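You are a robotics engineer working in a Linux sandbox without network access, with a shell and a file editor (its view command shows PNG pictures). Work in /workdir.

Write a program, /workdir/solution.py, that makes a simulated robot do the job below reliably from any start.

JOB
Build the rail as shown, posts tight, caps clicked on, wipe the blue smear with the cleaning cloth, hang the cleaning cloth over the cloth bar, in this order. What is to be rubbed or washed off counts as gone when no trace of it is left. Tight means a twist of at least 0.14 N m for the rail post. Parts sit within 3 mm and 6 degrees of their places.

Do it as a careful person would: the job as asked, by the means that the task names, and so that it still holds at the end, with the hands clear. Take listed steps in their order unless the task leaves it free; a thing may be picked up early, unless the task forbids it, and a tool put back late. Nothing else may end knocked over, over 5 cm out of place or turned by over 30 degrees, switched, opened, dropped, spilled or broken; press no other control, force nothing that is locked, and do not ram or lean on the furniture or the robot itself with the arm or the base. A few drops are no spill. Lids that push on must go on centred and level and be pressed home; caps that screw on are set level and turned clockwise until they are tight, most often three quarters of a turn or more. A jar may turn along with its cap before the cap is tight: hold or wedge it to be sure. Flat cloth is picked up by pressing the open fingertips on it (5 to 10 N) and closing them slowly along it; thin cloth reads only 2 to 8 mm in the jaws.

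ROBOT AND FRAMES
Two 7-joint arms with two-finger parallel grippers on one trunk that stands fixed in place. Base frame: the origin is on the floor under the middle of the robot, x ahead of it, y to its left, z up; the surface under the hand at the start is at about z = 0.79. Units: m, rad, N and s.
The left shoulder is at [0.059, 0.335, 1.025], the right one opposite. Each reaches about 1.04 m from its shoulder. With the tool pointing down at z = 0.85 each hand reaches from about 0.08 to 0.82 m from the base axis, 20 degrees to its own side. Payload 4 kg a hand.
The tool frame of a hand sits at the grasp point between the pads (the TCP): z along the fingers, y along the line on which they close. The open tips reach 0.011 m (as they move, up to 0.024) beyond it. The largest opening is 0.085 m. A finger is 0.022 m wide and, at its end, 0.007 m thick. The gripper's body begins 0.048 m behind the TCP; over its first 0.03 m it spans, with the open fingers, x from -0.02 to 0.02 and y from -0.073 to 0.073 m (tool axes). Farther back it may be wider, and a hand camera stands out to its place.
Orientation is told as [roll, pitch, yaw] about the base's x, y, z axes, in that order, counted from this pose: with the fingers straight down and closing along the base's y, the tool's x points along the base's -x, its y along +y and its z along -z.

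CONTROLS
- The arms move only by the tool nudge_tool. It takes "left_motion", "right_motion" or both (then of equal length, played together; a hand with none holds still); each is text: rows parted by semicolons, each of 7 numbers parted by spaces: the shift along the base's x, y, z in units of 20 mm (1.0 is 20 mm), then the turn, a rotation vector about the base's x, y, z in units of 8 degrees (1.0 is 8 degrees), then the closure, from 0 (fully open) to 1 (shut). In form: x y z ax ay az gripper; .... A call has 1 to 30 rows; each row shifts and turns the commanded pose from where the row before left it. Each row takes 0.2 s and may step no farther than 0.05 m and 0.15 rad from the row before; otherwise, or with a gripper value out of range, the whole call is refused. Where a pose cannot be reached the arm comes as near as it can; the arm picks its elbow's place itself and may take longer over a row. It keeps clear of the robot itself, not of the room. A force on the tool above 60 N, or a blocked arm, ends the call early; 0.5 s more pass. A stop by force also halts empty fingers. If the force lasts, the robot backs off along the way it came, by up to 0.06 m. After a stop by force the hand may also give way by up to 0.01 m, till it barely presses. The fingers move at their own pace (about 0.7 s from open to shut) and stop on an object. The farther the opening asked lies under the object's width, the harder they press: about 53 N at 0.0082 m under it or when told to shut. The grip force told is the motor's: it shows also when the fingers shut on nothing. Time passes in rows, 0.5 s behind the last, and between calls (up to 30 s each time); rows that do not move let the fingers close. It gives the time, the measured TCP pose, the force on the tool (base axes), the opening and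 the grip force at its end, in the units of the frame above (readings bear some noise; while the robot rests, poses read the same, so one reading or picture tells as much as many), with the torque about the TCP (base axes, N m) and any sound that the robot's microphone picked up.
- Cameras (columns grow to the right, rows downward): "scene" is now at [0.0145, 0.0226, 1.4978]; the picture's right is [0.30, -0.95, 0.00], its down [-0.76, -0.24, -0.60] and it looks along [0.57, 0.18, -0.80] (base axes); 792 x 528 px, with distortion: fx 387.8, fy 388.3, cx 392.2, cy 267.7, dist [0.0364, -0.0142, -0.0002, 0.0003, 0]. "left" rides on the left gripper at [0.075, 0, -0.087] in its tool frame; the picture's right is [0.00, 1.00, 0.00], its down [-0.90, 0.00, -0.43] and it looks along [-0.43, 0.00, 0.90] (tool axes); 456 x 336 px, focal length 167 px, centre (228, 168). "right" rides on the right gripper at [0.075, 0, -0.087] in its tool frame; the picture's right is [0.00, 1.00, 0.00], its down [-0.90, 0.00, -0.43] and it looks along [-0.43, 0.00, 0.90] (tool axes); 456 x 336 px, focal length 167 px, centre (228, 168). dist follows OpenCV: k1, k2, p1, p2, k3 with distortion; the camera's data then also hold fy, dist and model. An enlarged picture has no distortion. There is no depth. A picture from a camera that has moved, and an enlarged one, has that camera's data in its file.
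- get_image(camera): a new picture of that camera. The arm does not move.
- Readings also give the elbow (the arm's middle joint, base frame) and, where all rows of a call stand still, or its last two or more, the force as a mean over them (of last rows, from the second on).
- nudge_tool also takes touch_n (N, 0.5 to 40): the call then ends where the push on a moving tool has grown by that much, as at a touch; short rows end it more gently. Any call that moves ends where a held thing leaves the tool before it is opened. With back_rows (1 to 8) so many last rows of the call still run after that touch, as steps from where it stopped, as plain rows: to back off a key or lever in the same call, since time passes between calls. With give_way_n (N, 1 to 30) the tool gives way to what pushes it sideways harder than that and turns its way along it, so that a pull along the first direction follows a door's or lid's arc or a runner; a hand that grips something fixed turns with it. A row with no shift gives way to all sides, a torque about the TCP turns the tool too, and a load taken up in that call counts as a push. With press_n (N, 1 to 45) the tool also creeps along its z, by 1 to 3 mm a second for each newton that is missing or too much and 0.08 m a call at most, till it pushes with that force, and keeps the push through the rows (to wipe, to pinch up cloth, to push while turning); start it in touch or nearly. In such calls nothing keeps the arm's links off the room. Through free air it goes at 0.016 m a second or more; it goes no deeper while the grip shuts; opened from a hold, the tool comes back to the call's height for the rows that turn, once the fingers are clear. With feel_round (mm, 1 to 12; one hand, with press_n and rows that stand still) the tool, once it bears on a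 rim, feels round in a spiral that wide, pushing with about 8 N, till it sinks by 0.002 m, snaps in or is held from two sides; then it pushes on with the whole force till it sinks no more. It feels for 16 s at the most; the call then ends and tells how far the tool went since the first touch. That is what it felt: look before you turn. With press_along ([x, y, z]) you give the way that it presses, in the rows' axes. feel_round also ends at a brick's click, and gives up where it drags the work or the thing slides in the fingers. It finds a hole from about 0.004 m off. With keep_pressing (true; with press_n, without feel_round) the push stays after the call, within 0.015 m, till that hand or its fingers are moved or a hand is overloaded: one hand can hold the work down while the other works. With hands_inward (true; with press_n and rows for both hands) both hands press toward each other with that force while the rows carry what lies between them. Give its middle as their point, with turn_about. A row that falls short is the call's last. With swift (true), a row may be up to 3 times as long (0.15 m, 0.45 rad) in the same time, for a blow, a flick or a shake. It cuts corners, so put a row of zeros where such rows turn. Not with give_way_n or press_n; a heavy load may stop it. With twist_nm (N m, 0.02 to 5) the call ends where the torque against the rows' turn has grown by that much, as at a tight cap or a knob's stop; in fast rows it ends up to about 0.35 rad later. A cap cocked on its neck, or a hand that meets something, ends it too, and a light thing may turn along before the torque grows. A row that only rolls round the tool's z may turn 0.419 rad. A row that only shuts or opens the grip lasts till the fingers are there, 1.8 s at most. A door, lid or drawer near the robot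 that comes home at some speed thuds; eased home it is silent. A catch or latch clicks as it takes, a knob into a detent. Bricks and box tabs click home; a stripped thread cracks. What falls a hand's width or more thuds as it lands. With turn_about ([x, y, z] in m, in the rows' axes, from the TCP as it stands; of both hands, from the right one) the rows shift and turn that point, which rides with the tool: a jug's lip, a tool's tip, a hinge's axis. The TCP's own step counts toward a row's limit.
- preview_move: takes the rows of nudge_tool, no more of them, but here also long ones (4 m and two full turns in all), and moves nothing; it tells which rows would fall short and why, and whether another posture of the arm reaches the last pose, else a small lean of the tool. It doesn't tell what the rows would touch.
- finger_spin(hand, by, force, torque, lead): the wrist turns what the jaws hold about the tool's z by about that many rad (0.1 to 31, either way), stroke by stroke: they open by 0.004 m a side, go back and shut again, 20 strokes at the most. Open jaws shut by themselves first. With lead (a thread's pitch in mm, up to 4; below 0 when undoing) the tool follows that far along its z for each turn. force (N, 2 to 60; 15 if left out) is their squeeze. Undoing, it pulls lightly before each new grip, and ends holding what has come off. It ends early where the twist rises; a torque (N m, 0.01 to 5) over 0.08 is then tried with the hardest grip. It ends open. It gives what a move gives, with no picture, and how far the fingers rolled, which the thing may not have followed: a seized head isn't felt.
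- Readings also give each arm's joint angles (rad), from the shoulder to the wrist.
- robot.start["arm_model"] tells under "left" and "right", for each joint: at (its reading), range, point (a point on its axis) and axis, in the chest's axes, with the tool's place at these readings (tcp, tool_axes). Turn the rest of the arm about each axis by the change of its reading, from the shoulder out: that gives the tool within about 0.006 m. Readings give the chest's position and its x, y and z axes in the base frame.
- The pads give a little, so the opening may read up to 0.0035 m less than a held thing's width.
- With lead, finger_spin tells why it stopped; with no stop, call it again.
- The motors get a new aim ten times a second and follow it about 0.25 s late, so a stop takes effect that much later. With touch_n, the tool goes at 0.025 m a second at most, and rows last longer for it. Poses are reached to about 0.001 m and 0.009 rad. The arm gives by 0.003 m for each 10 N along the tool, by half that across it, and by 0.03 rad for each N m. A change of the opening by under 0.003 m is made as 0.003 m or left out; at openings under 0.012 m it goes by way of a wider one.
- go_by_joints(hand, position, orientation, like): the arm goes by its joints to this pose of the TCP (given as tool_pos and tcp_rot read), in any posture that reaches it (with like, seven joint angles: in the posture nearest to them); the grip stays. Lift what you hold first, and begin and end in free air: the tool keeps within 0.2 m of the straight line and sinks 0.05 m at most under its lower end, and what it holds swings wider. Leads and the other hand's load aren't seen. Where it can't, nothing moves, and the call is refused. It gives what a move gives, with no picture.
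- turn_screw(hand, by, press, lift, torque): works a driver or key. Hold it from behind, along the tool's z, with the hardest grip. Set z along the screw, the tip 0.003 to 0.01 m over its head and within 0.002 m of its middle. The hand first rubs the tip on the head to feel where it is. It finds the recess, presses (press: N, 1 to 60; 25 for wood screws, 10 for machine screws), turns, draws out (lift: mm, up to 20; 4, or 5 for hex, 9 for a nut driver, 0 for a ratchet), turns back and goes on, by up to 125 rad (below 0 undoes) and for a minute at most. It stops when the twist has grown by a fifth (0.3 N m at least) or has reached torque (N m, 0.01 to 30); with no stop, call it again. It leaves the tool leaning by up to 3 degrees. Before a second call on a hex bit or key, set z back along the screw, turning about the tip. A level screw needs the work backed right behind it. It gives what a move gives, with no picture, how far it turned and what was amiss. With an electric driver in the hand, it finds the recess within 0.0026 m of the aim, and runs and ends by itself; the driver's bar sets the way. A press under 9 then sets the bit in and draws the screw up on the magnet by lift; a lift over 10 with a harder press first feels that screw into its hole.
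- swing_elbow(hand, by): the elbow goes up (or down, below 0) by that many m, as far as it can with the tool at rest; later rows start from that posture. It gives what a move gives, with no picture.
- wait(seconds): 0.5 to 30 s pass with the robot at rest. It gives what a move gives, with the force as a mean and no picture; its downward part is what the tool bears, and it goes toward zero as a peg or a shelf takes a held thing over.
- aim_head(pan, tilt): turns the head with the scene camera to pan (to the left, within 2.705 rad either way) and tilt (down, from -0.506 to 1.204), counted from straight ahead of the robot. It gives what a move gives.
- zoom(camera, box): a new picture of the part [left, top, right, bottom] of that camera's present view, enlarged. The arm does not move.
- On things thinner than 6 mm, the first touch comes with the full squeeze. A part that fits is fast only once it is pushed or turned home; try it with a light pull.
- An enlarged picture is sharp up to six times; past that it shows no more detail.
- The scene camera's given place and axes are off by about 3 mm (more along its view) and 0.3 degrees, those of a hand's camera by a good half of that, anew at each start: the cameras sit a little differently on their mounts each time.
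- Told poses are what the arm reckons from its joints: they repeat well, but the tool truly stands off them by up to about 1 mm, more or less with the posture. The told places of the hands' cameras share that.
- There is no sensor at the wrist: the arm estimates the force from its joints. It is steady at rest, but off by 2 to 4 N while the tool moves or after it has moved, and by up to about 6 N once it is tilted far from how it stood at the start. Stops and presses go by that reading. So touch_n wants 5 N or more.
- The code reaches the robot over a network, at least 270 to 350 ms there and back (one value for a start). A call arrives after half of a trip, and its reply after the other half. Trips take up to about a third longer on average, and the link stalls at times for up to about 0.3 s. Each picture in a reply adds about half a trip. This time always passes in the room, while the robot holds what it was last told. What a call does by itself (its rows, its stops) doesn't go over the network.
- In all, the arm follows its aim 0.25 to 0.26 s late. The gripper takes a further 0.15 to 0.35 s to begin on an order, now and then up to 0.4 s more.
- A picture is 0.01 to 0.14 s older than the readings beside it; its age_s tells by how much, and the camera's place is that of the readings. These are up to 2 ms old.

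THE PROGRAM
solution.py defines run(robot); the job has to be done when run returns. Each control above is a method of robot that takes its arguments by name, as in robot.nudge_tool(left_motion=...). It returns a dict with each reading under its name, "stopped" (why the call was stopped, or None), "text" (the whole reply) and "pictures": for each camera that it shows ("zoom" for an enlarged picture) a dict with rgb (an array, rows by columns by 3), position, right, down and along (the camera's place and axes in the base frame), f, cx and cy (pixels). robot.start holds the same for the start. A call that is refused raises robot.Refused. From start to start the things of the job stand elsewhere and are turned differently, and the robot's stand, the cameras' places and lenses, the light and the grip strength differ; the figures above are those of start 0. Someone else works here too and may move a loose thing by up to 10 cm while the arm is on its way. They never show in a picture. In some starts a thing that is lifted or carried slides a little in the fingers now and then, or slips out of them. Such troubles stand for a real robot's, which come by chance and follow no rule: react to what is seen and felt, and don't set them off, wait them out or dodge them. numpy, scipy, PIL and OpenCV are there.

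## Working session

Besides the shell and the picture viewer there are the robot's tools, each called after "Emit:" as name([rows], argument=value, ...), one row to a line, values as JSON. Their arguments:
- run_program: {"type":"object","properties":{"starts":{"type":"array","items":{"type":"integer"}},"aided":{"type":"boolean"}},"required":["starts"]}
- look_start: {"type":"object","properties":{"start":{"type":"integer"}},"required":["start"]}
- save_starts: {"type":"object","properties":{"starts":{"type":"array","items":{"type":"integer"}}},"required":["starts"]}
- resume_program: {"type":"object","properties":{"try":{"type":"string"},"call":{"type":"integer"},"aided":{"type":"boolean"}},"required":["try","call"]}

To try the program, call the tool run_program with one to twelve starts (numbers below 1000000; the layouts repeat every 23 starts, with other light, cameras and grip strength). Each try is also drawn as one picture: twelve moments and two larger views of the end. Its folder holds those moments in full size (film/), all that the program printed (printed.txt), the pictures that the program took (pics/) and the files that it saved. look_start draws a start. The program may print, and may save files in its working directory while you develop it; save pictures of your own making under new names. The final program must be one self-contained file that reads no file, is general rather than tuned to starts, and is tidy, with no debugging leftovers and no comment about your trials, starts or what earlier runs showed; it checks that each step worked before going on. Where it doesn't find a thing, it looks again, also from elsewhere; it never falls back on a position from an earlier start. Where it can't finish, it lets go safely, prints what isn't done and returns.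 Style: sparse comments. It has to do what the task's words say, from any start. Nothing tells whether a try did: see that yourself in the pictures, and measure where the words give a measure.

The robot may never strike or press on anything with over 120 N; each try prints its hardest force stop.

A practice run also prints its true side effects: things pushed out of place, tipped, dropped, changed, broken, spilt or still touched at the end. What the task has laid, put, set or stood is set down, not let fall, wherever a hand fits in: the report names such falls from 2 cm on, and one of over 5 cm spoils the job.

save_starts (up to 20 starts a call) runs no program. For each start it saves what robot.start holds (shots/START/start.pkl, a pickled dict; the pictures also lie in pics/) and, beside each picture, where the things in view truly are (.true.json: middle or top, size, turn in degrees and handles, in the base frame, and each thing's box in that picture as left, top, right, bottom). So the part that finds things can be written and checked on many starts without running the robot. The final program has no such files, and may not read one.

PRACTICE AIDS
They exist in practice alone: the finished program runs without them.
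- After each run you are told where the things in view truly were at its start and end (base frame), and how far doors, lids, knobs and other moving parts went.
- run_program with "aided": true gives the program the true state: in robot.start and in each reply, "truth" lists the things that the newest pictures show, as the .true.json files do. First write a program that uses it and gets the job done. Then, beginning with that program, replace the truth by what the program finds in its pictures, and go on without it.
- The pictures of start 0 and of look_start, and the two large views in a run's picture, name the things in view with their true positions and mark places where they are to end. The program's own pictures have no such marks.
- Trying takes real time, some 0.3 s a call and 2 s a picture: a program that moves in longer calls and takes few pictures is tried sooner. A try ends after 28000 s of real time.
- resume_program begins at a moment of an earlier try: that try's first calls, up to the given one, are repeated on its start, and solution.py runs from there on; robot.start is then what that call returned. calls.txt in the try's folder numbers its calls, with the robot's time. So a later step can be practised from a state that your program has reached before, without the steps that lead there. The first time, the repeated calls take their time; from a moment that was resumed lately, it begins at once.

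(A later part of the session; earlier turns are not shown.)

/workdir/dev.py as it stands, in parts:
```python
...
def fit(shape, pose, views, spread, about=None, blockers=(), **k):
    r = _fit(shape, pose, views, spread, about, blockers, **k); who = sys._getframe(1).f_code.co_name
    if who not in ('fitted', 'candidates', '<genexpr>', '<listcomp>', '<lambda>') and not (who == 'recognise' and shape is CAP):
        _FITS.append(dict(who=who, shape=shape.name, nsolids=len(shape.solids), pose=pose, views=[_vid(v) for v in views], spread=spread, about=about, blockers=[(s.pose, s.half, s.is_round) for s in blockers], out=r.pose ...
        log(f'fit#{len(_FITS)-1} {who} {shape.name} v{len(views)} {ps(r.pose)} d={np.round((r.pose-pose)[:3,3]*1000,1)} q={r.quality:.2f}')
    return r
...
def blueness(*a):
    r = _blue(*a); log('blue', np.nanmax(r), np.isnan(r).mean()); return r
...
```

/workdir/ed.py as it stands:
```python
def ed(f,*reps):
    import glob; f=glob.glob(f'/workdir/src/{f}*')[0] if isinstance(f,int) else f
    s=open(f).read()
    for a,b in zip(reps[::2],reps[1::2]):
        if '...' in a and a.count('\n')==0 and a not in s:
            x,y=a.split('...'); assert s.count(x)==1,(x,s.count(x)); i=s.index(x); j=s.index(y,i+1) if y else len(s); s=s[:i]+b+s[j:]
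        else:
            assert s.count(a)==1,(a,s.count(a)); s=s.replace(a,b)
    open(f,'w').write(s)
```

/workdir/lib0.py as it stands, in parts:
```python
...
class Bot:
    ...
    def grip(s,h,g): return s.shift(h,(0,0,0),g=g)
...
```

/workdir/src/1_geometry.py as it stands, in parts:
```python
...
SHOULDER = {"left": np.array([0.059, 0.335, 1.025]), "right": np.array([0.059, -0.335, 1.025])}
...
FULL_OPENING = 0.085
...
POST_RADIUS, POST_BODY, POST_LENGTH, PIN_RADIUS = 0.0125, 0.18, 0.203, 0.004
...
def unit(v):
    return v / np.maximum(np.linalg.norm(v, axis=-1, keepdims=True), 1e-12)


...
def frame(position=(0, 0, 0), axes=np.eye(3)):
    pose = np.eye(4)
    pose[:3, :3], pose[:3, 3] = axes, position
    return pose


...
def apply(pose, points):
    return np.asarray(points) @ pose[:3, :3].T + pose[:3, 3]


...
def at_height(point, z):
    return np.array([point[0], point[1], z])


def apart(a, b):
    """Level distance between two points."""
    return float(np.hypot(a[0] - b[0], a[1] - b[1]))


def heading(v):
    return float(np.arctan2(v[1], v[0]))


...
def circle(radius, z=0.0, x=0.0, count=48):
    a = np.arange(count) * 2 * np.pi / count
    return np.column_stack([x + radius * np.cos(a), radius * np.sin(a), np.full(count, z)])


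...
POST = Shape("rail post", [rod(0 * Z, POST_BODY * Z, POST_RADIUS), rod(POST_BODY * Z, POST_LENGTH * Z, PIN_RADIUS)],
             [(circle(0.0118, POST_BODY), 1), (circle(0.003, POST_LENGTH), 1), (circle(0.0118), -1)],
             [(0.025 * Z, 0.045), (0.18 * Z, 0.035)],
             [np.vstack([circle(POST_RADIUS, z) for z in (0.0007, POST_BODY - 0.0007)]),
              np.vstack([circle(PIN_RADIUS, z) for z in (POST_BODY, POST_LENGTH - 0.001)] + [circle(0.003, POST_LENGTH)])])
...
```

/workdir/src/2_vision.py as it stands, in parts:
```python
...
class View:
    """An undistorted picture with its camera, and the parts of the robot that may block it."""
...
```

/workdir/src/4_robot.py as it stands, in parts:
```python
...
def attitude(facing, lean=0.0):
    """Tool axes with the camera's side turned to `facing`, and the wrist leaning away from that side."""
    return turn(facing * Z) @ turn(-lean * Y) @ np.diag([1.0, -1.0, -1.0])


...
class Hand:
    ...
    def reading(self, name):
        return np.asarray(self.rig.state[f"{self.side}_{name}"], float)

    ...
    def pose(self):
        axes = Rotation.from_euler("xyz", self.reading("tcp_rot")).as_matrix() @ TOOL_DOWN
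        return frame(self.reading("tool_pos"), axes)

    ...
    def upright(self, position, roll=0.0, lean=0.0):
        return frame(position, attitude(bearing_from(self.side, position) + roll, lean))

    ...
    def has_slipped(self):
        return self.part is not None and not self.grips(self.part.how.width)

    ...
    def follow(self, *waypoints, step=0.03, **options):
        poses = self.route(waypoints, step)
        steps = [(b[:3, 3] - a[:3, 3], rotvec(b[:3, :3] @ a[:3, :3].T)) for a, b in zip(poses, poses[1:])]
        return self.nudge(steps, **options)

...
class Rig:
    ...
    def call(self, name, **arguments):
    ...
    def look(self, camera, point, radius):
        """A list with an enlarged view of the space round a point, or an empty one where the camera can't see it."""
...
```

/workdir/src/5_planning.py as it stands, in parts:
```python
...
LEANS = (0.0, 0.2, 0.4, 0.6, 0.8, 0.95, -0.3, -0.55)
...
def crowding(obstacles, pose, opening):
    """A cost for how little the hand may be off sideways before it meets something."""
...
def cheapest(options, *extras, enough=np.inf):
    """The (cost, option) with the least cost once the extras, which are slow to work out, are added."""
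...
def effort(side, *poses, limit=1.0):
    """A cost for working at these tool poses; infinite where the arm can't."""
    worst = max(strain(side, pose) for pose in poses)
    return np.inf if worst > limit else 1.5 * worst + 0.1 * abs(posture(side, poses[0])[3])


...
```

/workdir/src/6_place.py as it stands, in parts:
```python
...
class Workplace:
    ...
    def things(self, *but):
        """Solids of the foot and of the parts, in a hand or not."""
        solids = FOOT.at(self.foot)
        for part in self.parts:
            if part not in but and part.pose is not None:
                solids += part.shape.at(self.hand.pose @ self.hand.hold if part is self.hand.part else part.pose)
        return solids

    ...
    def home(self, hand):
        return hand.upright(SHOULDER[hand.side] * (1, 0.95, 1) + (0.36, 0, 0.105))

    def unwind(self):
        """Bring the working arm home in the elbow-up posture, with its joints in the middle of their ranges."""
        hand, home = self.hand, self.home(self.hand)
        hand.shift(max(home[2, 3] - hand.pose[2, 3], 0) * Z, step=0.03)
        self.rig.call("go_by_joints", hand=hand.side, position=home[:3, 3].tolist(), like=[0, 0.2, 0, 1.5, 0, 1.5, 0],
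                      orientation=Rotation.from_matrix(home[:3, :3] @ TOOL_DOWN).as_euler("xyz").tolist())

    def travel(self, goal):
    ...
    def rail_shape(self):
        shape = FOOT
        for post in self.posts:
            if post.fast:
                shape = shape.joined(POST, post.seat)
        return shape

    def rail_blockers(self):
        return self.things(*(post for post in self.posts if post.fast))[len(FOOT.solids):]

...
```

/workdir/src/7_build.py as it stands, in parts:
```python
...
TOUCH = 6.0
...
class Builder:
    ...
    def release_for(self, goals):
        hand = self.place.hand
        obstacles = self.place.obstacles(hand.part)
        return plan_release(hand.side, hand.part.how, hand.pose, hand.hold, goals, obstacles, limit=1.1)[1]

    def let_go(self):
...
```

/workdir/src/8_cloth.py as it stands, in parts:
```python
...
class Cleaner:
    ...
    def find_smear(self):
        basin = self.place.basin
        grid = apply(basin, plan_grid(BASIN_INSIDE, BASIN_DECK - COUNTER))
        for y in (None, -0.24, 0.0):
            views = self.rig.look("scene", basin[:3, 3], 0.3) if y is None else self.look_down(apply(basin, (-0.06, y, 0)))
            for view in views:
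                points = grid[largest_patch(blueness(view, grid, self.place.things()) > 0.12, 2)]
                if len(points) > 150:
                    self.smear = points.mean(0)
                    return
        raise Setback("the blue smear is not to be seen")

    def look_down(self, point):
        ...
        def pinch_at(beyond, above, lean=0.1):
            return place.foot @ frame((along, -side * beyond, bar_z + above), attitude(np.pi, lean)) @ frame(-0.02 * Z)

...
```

```bash
cd /workdir && cp -r src /tmp/src_028 && cp -r src src_028_backup && python3 - <<'E'
from ed import ed
ed(6,'''    def travel(self, goal):
        hand, shoulder = self.hand, SHOULDER[self.hand.side]
        if abs(hand.reading("joint angles")[0]) > 1.7 and hand.pose[2, 3] > 1.07 and hand.reading("grasp_force") < 3:
            with suppress(Setback):
                self.unwind()
        other =''','''    def travel(self, goal):
        """Go to a pose; an empty hand whose shoulder has wound itself up goes by way of home."""
        for _ in range(2):
            if self.hand.wants_unwinding():
                with suppress(Setback):
                    self.take_free_way(self.home(self.hand))
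                with suppress(Setback):
                    if self.hand.pose[2, 3] > 1.07:
                        self.unwind()
            self.take_free_way(goal)
            if not self.hand.wants_unwinding():
                return

    def take_free_way(self, goal):
        hand, shoulder = self.hand, SHOULDER[self.hand.side]
        other =''')
ed(4,'''    def nudge(self, steps''','''    def wants_unwinding(self):
        return abs(self.reading("joint angles")[0]) > 1.7 and self.reading("grasp_force") < 3

    def nudge(self, steps''')
E
./mk; awk 'length>120{print FILENAME": "FNR": "$0}' src/*.py
```

```text
unused: ['STUD_TOP']
unused methods: []
long lines: [384, 1309, 1638]
1810 solution.py
src/1_geometry.py: 196:               np.vstack([circle(PIN_RADIUS, z) for z in (POST_BODY, POST_LENGTH - 0.001)] + [circle(0.003, POST_LENGTH)])])
src/2_vision.py: 112:         pull = (match * (share * miss).sum(0) / (share.sum(0) + 1e-20)) @ jacobian - 9 * (changes + so_far) / spread ** 2
src/2_vision.py: 127:         trials = np.vstack([best, np.repeat(best, 15, 0) + explore * scale * spread * rng.standard_normal((60, len(spread)))])
src/4_robot.py: 116:             rows = [[*np.divide(shift, 0.02), *np.degrees(twist) / 8, self.closure] for shift, twist in steps[k:k + size]]
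src/4_robot.py: 212:         return [View(self.call("zoom", camera=camera, box=corners)["pictures"]["zoom"], self.corrections[camera], blockers)]
src/5_planning.py: 19:     Handling(TRAY, TRAY_WIDTH, TRAY_WIDTH - 0.004, X, [((x, 0, 0.014), 25 * abs(x)) for x in np.linspace(-0.09, 0.09, 7)],
src/6_place.py: 148:         fits = [fit(shape, guess, self.rig.watch("scene", shape, guess), ROUGHLY_FLAT, None, blockers) for guess in rough]
src/6_place.py: 296:         """Measure the rail round a point with the working hand's camera, and with the head's where that isn't enough."""
src/6_place.py: 299:             views = [*views, *self.rig.look(self.hand.side, below, 0.08 if apart(below, self.foot[:3, 3]) > 0.1 else 0.2)]
src/6_place.py: 302:             return fit(self.rail_shape(), self.foot, views, (0.003, 0.003, 0, 0, 0, 0.012), frame(below), self.rail_blockers())
src/6_place.py: 329:         near, far = (fit(shape, held, views + from_head, np.multiply(hand.part.how.play, (doubt, 1, doubt, 1, doubt, 1)),
src/7_build.py: 51:         """A grip that takes a part to its seat; failing that, one that leaves it handier or more nearly right side up."""
src/7_build.py: 172:         if hand.follow(frame(at_height(grip[:3, 3], hand.pose[2, 3]), grip[:3, :3]), grip, step=0.005, touch_n=TOUCH + 3):
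src/7_build.py: 224:         if hand.has_slipped() and part.shape is POST and apart((hand.pose @ hand.hold)[:3, 3], part.pose[:3, 3]) > 0.005:
src/8_cloth.py: 48:             views = self.rig.look("scene", basin[:3, 3], 0.3) if y is None else self.look_down(apply(basin, (-0.06, y, 0)))
src/8_cloth.py: 58:         poses = [frame(at_height(point - back * X, z), attitude(0, 0.25)) for z in (0.96, 1.07) for back in (0.1, 0.04, 0.16)]
src/8_cloth.py: 59:         pose = cheapest(enumerate(poses), lambda pose: crowding(obstacles, pose, FULL_OPENING) + effort("right", pose))[1]
src/8_cloth.py: 86:         """The (cost, tool pose) with the fingertips at the first point, leaning so that they can go to the others too."""
src/8_cloth.py: 114:         self.wiped = is_bare and (blueness(views[0], grid)[np.linalg.norm(grid - self.smear, axis=2) < 0.033] < 0.05).all()
src/8_cloth.py: 125:         spots = [(-100 * (apart(corner, middle) + (corner - middle) @ (0.3, 0.3, 0)), corner + inset * unit(middle - corner))
src/8_cloth.py: 143:         tops = [frame(at_height(hover[:3, 3] + inward * X, 1.1), attitude(heading(hover[:3, 0]), lean)) for lean in LEANS]
src/8_cloth.py: 152:         """Carry the cloth against the bar, so high that only its long flap stays behind, and lower it till it is even."""
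src/8_cloth.py: 173:         hand.follow(pinch_at(0.03, max(0.1, span)), pinch_at(0.75 * span, 0.75 * span), pinch_at(span, 0.01), step=0.012)
```

```bash
cd /workdir && python3 - <<'E'
from ed import ed
ed(1,'''              np.vstack([circle(PIN_RADIUS, z) for z in (POST_BODY, POST_LENGTH - 0.001)] + [circle(0.003, POST_LENGTH)])])''',
'''              np.vstack([circle(PIN_RADIUS, z) for z in (POST_BODY, POST_LENGTH - 0.001)]
                        + [circle(0.003, POST_LENGTH)])])''')
ed(2,'''        pull = (match * (share * miss).sum(0) / (share.sum(0) + 1e-20)) @ jacobian - 9 * (changes + so_far) / spread ** 2
''','''        mean_miss = (share * miss).sum(0) / (share.sum(0) + 1e-20)
        pull = (match * mean_miss) @ jacobian - 9 * (changes + so_far) / spread ** 2
''','''        trials = np.vstack([best, np.repeat(best, 15, 0) + explore * scale * spread * rng.standard_normal((60, len(spread)))])
''','''        scatter = explore * scale * spread * rng.standard_normal((60, len(spread)))
        trials = np.vstack([best, np.repeat(best, 15, 0) + scatter])
''')
ed(4,'''            rows = [[*np.divide(shift, 0.02), *np.degrees(twist) / 8, self.closure] for shift, twist in steps[k:k + size]]
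''','''            rows = [[*shift / 0.02, *np.degrees(twist) / 8, self.closure] for shift, twist in steps[k:k + size]]
''','''        return [View(self.call("zoom", camera=camera, box=corners)["pictures"]["zoom"], self.corrections[camera], blockers)]
''','''        picture = self.call("zoom", camera=camera, box=corners)["pictures"]["zoom"]
        return [View(picture, self.corrections[camera], blockers)]
''')
ed(5,'''TRAY_WIDTH - 0.004, X, [((x, 0, 0.014)''','''TRAY_WIDTH - 0.004, X,
             [((x, 0, 0.014)''')
ed(6,'''ROUGHLY_FLAT, None, blockers) for guess in rough]''','''ROUGHLY_FLAT, None, blockers)
                for guess in rough]''',
'''"""Measure the rail round a point with the working hand's camera, and with the head's where that isn't enough."""''',
'''"""Measure the rail round a point with the working hand's camera, and if need be with the head's too."""''',
'''            views = [*views, *self.rig.look(self.hand.side, below, 0.08 if apart(below, self.foot[:3, 3]) > 0.1 else 0.2)]
''','''            radius = 0.08 if apart(below, self.foot[:3, 3]) > 0.1 else 0.2
            views = [*views, *self.rig.look(self.hand.side, below, radius)]
''','''            return fit(self.rail_shape(), self.foot, views, (0.003, 0.003, 0, 0, 0, 0.012), frame(below), self.rail_blockers())
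''','''            doubt = (0.003, 0.003, 0, 0, 0, 0.012)
            return fit(self.rail_shape(), self.foot, views, doubt, frame(below), self.rail_blockers())
''','''        near, far = (fit(shape, held, views + from_head, np.multiply(hand.part.how.play, (doubt, 1, doubt, 1, doubt, 1)),
                         pads, self.things(hand.part)) for doubt in (1, 3))
''','''        plays = [np.multiply(hand.part.how.play, (doubt, 1, doubt, 1, doubt, 1)) for doubt in (1, 3)]
        near, far = (fit(shape, held, views + from_head, play, pads, self.things(hand.part)) for play in plays)
''')
ed(7,'''"""A grip that takes a part to its seat; failing that, one that leaves it handier or more nearly right side up."""''',
'''"""A grip that takes a part to its seat; failing that, one that leaves it handier or nearer upright."""''',
'''        hand = self.place.hand
        if hand.follow(frame(at_height(grip[:3, 3], hand.pose[2, 3]), grip[:3, :3]), grip, step=0.005, touch_n=TOUCH + 3):
''','''        hand = self.place.hand
        over = frame(at_height(grip[:3, 3], hand.pose[2, 3]), grip[:3, :3])
        if hand.follow(over, grip, step=0.005, touch_n=TOUCH + 3):
''','''        if hand.has_slipped() and part.shape is POST and apart((hand.pose @ hand.hold)[:3, 3], part.pose[:3, 3]) > 0.005:
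''','''        is_under_way = part and apart((hand.pose @ hand.hold)[:3, 3], part.pose[:3, 3]) > 0.005
        if hand.has_slipped() and part.shape is POST and is_under_way:
''')
ed(8,'''        for y in (None, -0.24, 0.0):
            views = self.rig.look("scene", basin[:3, 3], 0.3) if y is None else self.look_down(apply(basin, (-0.06, y, 0)))
''','''        for spot in (None, (-0.06, -0.24, 0), (-0.06, 0, 0)):
            views = self.look_down(apply(basin, spot)) if spot else self.rig.look("scene", basin[:3, 3], 0.3)
''','''        poses = [frame(at_height(point - back * X, z), attitude(0, 0.25)) for z in (0.96, 1.07) for back in (0.1, 0.04, 0.16)]
        pose = cheapest(enumerate(poses), lambda pose: crowding(obstacles, pose, FULL_OPENING) + effort("right", pose))[1]
''','''        poses = [frame(at_height(point - back * X, z), attitude(0, 0.25))
                 for z in (0.96, 1.07) for back in (0.1, 0.04, 0.16)]
        pose = cheapest(enumerate(poses), lambda pose: effort("right", pose),
                        lambda pose: crowding(obstacles, pose, FULL_OPENING))[1]
''','''"""The (cost, tool pose) with the fingertips at the first point, leaning so that they can go to the others too."""''',
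'''"""The (cost, tool pose) with the fingertips at the first point, leaning so that they reach the others too."""''',
'''        self.wiped = is_bare and (blueness(views[0], grid)[np.linalg.norm(grid - self.smear, axis=2) < 0.033] < 0.05).all()
''','''        traces = blueness(views[0], grid)[np.linalg.norm(grid - self.smear, axis=2) < 0.033]
        self.wiped = is_bare and (traces < 0.05).all()
''','''        spots = [(-100 * (apart(corner, middle) + (corner - middle) @ (0.3, 0.3, 0)), corner + inset * unit(middle - corner))
                 for corner in corners]
''','''        spots = [(-100 * (apart(corner, middle) + (corner - middle) @ (0.3, 0.3, 0)),
                  corner + inset * unit(middle - corner)) for corner in corners]
''','''        tops = [frame(at_height(hover[:3, 3] + inward * X, 1.1), attitude(heading(hover[:3, 0]), lean)) for lean in LEANS]
''','''        aloft = at_height(hover[:3, 3] + inward * X, 1.1)
        tops = [frame(aloft, attitude(heading(hover[:3, 0]), lean)) for lean in LEANS]
''','''"""Carry the cloth against the bar, so high that only its long flap stays behind, and lower it till it is even."""''',
'''"""Carry the cloth over the bar, so high that only its long flap stays behind, and lower it till it is even."""''',
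'''        hand.follow(pinch_at(0.03, max(0.1, span)), pinch_at(0.75 * span, 0.75 * span), pinch_at(span, 0.01), step=0.012)
''','''        arc = [pinch_at(0.03, max(0.1, span)), pinch_at(0.75 * span, 0.75 * span), pinch_at(span, 0.01)]
        hand.follow(*arc, step=0.012)
''')
E
./mk; awk 'length>120{print FILENAME": "FNR": "$0}' src/*.py; grep -n "part.pose = \|part.pose, " src/*.py; grep -n "nudge(" src/*.py; ./mk dev.py
```

```text
unused: ['STUD_TOP']
unused methods: []
long lines: []
1825 solution.py
src/6_place.py:60:                part.pose = pose @ inverse(self.foot) @ part.pose
src/6_place.py:233:            part.pose = found.pose
src/6_place.py:258:        part.pose, tried = None, []
src/6_place.py:280:                part.pose = next(iter(self.candidates(part, views)), None)
src/7_build.py:47:            poses = [shifted(part.pose, 0.014 * Z) @ frame(axes=turn(roll * X)) for roll in (-0.8, -0.6, 0.6, 0.8)]
src/7_build.py:57:            grip = plan_grip(side, how, part.pose, aim, obstacles)
src/7_build.py:71:        found = fit(shape, part.pose, views, (0.002, 0.002, 0.0003, 0, 0, 0.005), blockers=place.things(part))
src/7_build.py:93:        part.pose = hand.pose @ hand.hold
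src/7_build.py:165:        part.pose = found.pose
src/7_build.py:219:                part.pose = frame(part.pose[:3, 3], axes)
src/7_build.py:229:            part.pose, hand.part = None, None
src/4_robot.py:111:    def nudge(self, steps, **options):
src/4_robot.py:130:        return self.nudge(steps, **options)
src/4_robot.py:143:        return self.nudge([(np.divide(by, count), 0 * Z)] * count, **options)
src/4_robot.py:146:        self.nudge([(0 * Z, 0 * Z)] * rows, **options)
src/4_robot.py:158:            self.nudge([(0.7 * (miss.mean(0) - np.cross(twist, lever)), 0.7 * twist)])
src/8_cloth.py:110:        hand.nudge(steps, press_n=WIPE_FORCE)
1913 solution.py
```

Emit:
run_program(starts=[127])

```text
start 127: the program ran to its end; ended at 974 s after 501 calls; force stops 0; side effects: none; picture: runs/029_start127/film.png
truly, at the start (base frame, m): rail foot middle [0.435, -0.057, 0.804], turned -94.0 degrees; cloth bar middle [0.324, 0.402, 0.814], turned -87.0 degrees; drip tray middle [0.388, 0.406, 0.807], turned -87.0 degrees; rail post middle [0.455, 0.339, 0.899], turned -87.0 degrees; end cap middle [0.47, 0.196, 0.803], turned -134.0 degrees; rail post middle [0.459, 0.27, 0.899], turned -87.0 degrees; cleaning cloth middle [0.764, -0.401, 0.808], its own corners [[0.797, -0.413, 0.801], [0.784, -0.437, 0.812], [0.721, -0.425, 0.81], [0.714, -0.412, 0.798]], 15% lying open; blue smear middle [0.655, -0.385, 0.794], turned -90.0 degrees; parts board middle [0.394, 0.406, 0.801], turned -87.0 degrees
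truly, at the end (base frame, m): rail foot middle [0.435, -0.057, 0.804], turned -94.0 degrees; cloth bar middle [0.435, -0.057, 0.99], turned -94.0 degrees; drip tray middle [0.434, -0.058, 0.807], turned -94.0 degrees; rail post middle [0.448, 0.128, 0.906], turned -107.0 degrees; end cap middle [0.448, 0.128, 1.005], turned -149.0 degrees; rail post middle [0.421, -0.243, 0.906], turned -108.0 degrees; end cap middle [0.421, -0.243, 1.005], turned -104.0 degrees; cleaning cloth middle [0.433, -0.076, 0.925], its own corners [[0.43, -0.042, 0.848], [0.426, -0.059, 0.834], [0.416, -0.126, 0.847], [0.447, -0.113, 0.845]], 6% lying open; blue smear middle [0.655, -0.385, 0.794], turned -90.0 degrees; parts board middle [0.394, 0.406, 0.801], turned -87.0 degrees; sponge middle [0.6, 0.535, 0.806]
truly, parts that move: right mirror door turns from 0 (shut) to 105 (open) degrees: 0 at the start, 0 to 0 on the way, 0 at the end; flip plug turns from 0 (shut) to 90 (open) degrees: 90 at the start, 90 to 90 on the way, 90 at the end; top drawer slides from 0 (shut) to 420 (open) mm: 0 at the start, 0 to 0 on the way, 0 at the end; right cupboard door turns from 0 (shut) to 100 (open) degrees: 0 at the start, 0 to 0 on the way, 0 at the end; middle drawer slides from 0 (shut) to 420 (open) mm: 0 at the start, 0 to 0 on the way, 0 at the end; left cupboard door turns from 0 (shut) to 100 (open) degrees: 0 at the start, 0 to 0 on the way, 0 at the end; tap lever turns from 0 (shut) to 24 (open) degrees: -0 at the start, -0 to -0 on the way, -0 at the end
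The rail is built, the smear is wiped off and the cloth hangs over the bar.
```

```bash
cd /workdir && ./sb 029; grep -n "go_by\|swing" runs/029_start127/log.txt | cut -c1-220
```

```text
== runs/029_start127
[84  the drip tray is not where it was
2:[5 11s] ~ go_by r (418.6 -318.3 1130.6 yaw 2.8 tilt 179.8) F[0.2 0.5 0.6] w0.0850 g0.0 q[-0.1  0.1 -0.1  1.5  0.   1.6  0. ] e[ 0.1  -0.34  1.44] {'hand': 'right', 'position': [0.419, -0.31825, 1.13], 'like': [0, 0.2, 
7:[9 26s] ~ go_by l (419.2 318.3 1130.1 yaw -2.6 tilt 180.0) F[-0.6 -1.7  0.9] w0.0850 g0.0 q[ 0.   0.1 -0.   1.5  0.   1.6  0. ] e[0.1  0.34 1.44] {'hand': 'left', 'position': [0.419, 0.31825, 1.13], 'like': [0, 0.2, 0,
341:[364 734s]  ~ swing l (435.6 429.2 873.9 yaw 89.8 tilt 162.9) F[-0.3  0.3  2.8] w0.0407 g0.1 q[-0.1  0.5  0.5  1.9 -0.6  1.1 -0.6] e[0.27 0.36 1.39] {'hand': 'left', 'by': 0.3}
```

View /workdir/runs/029_start127/film.png

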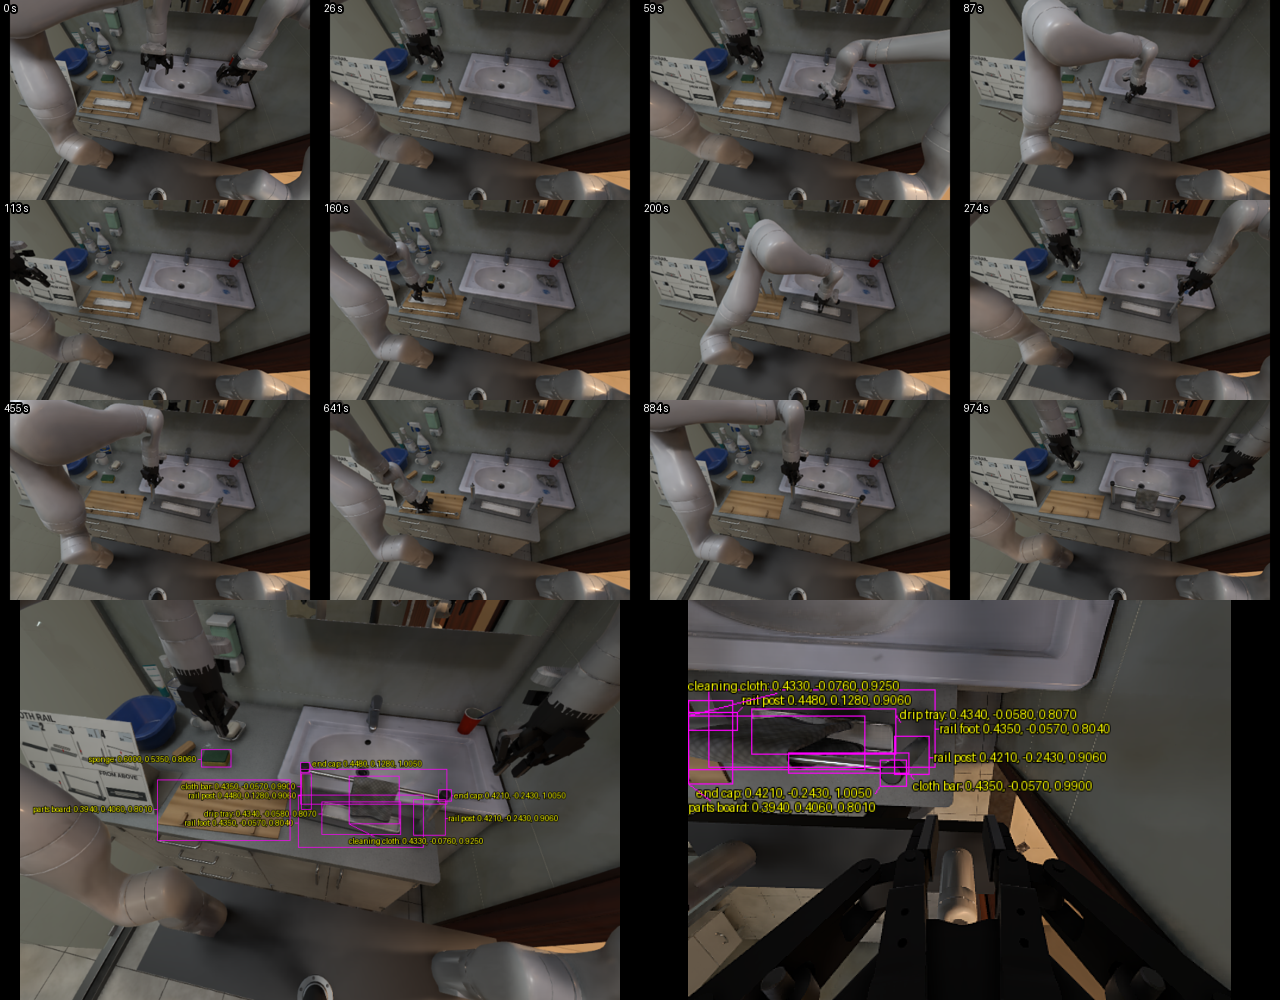

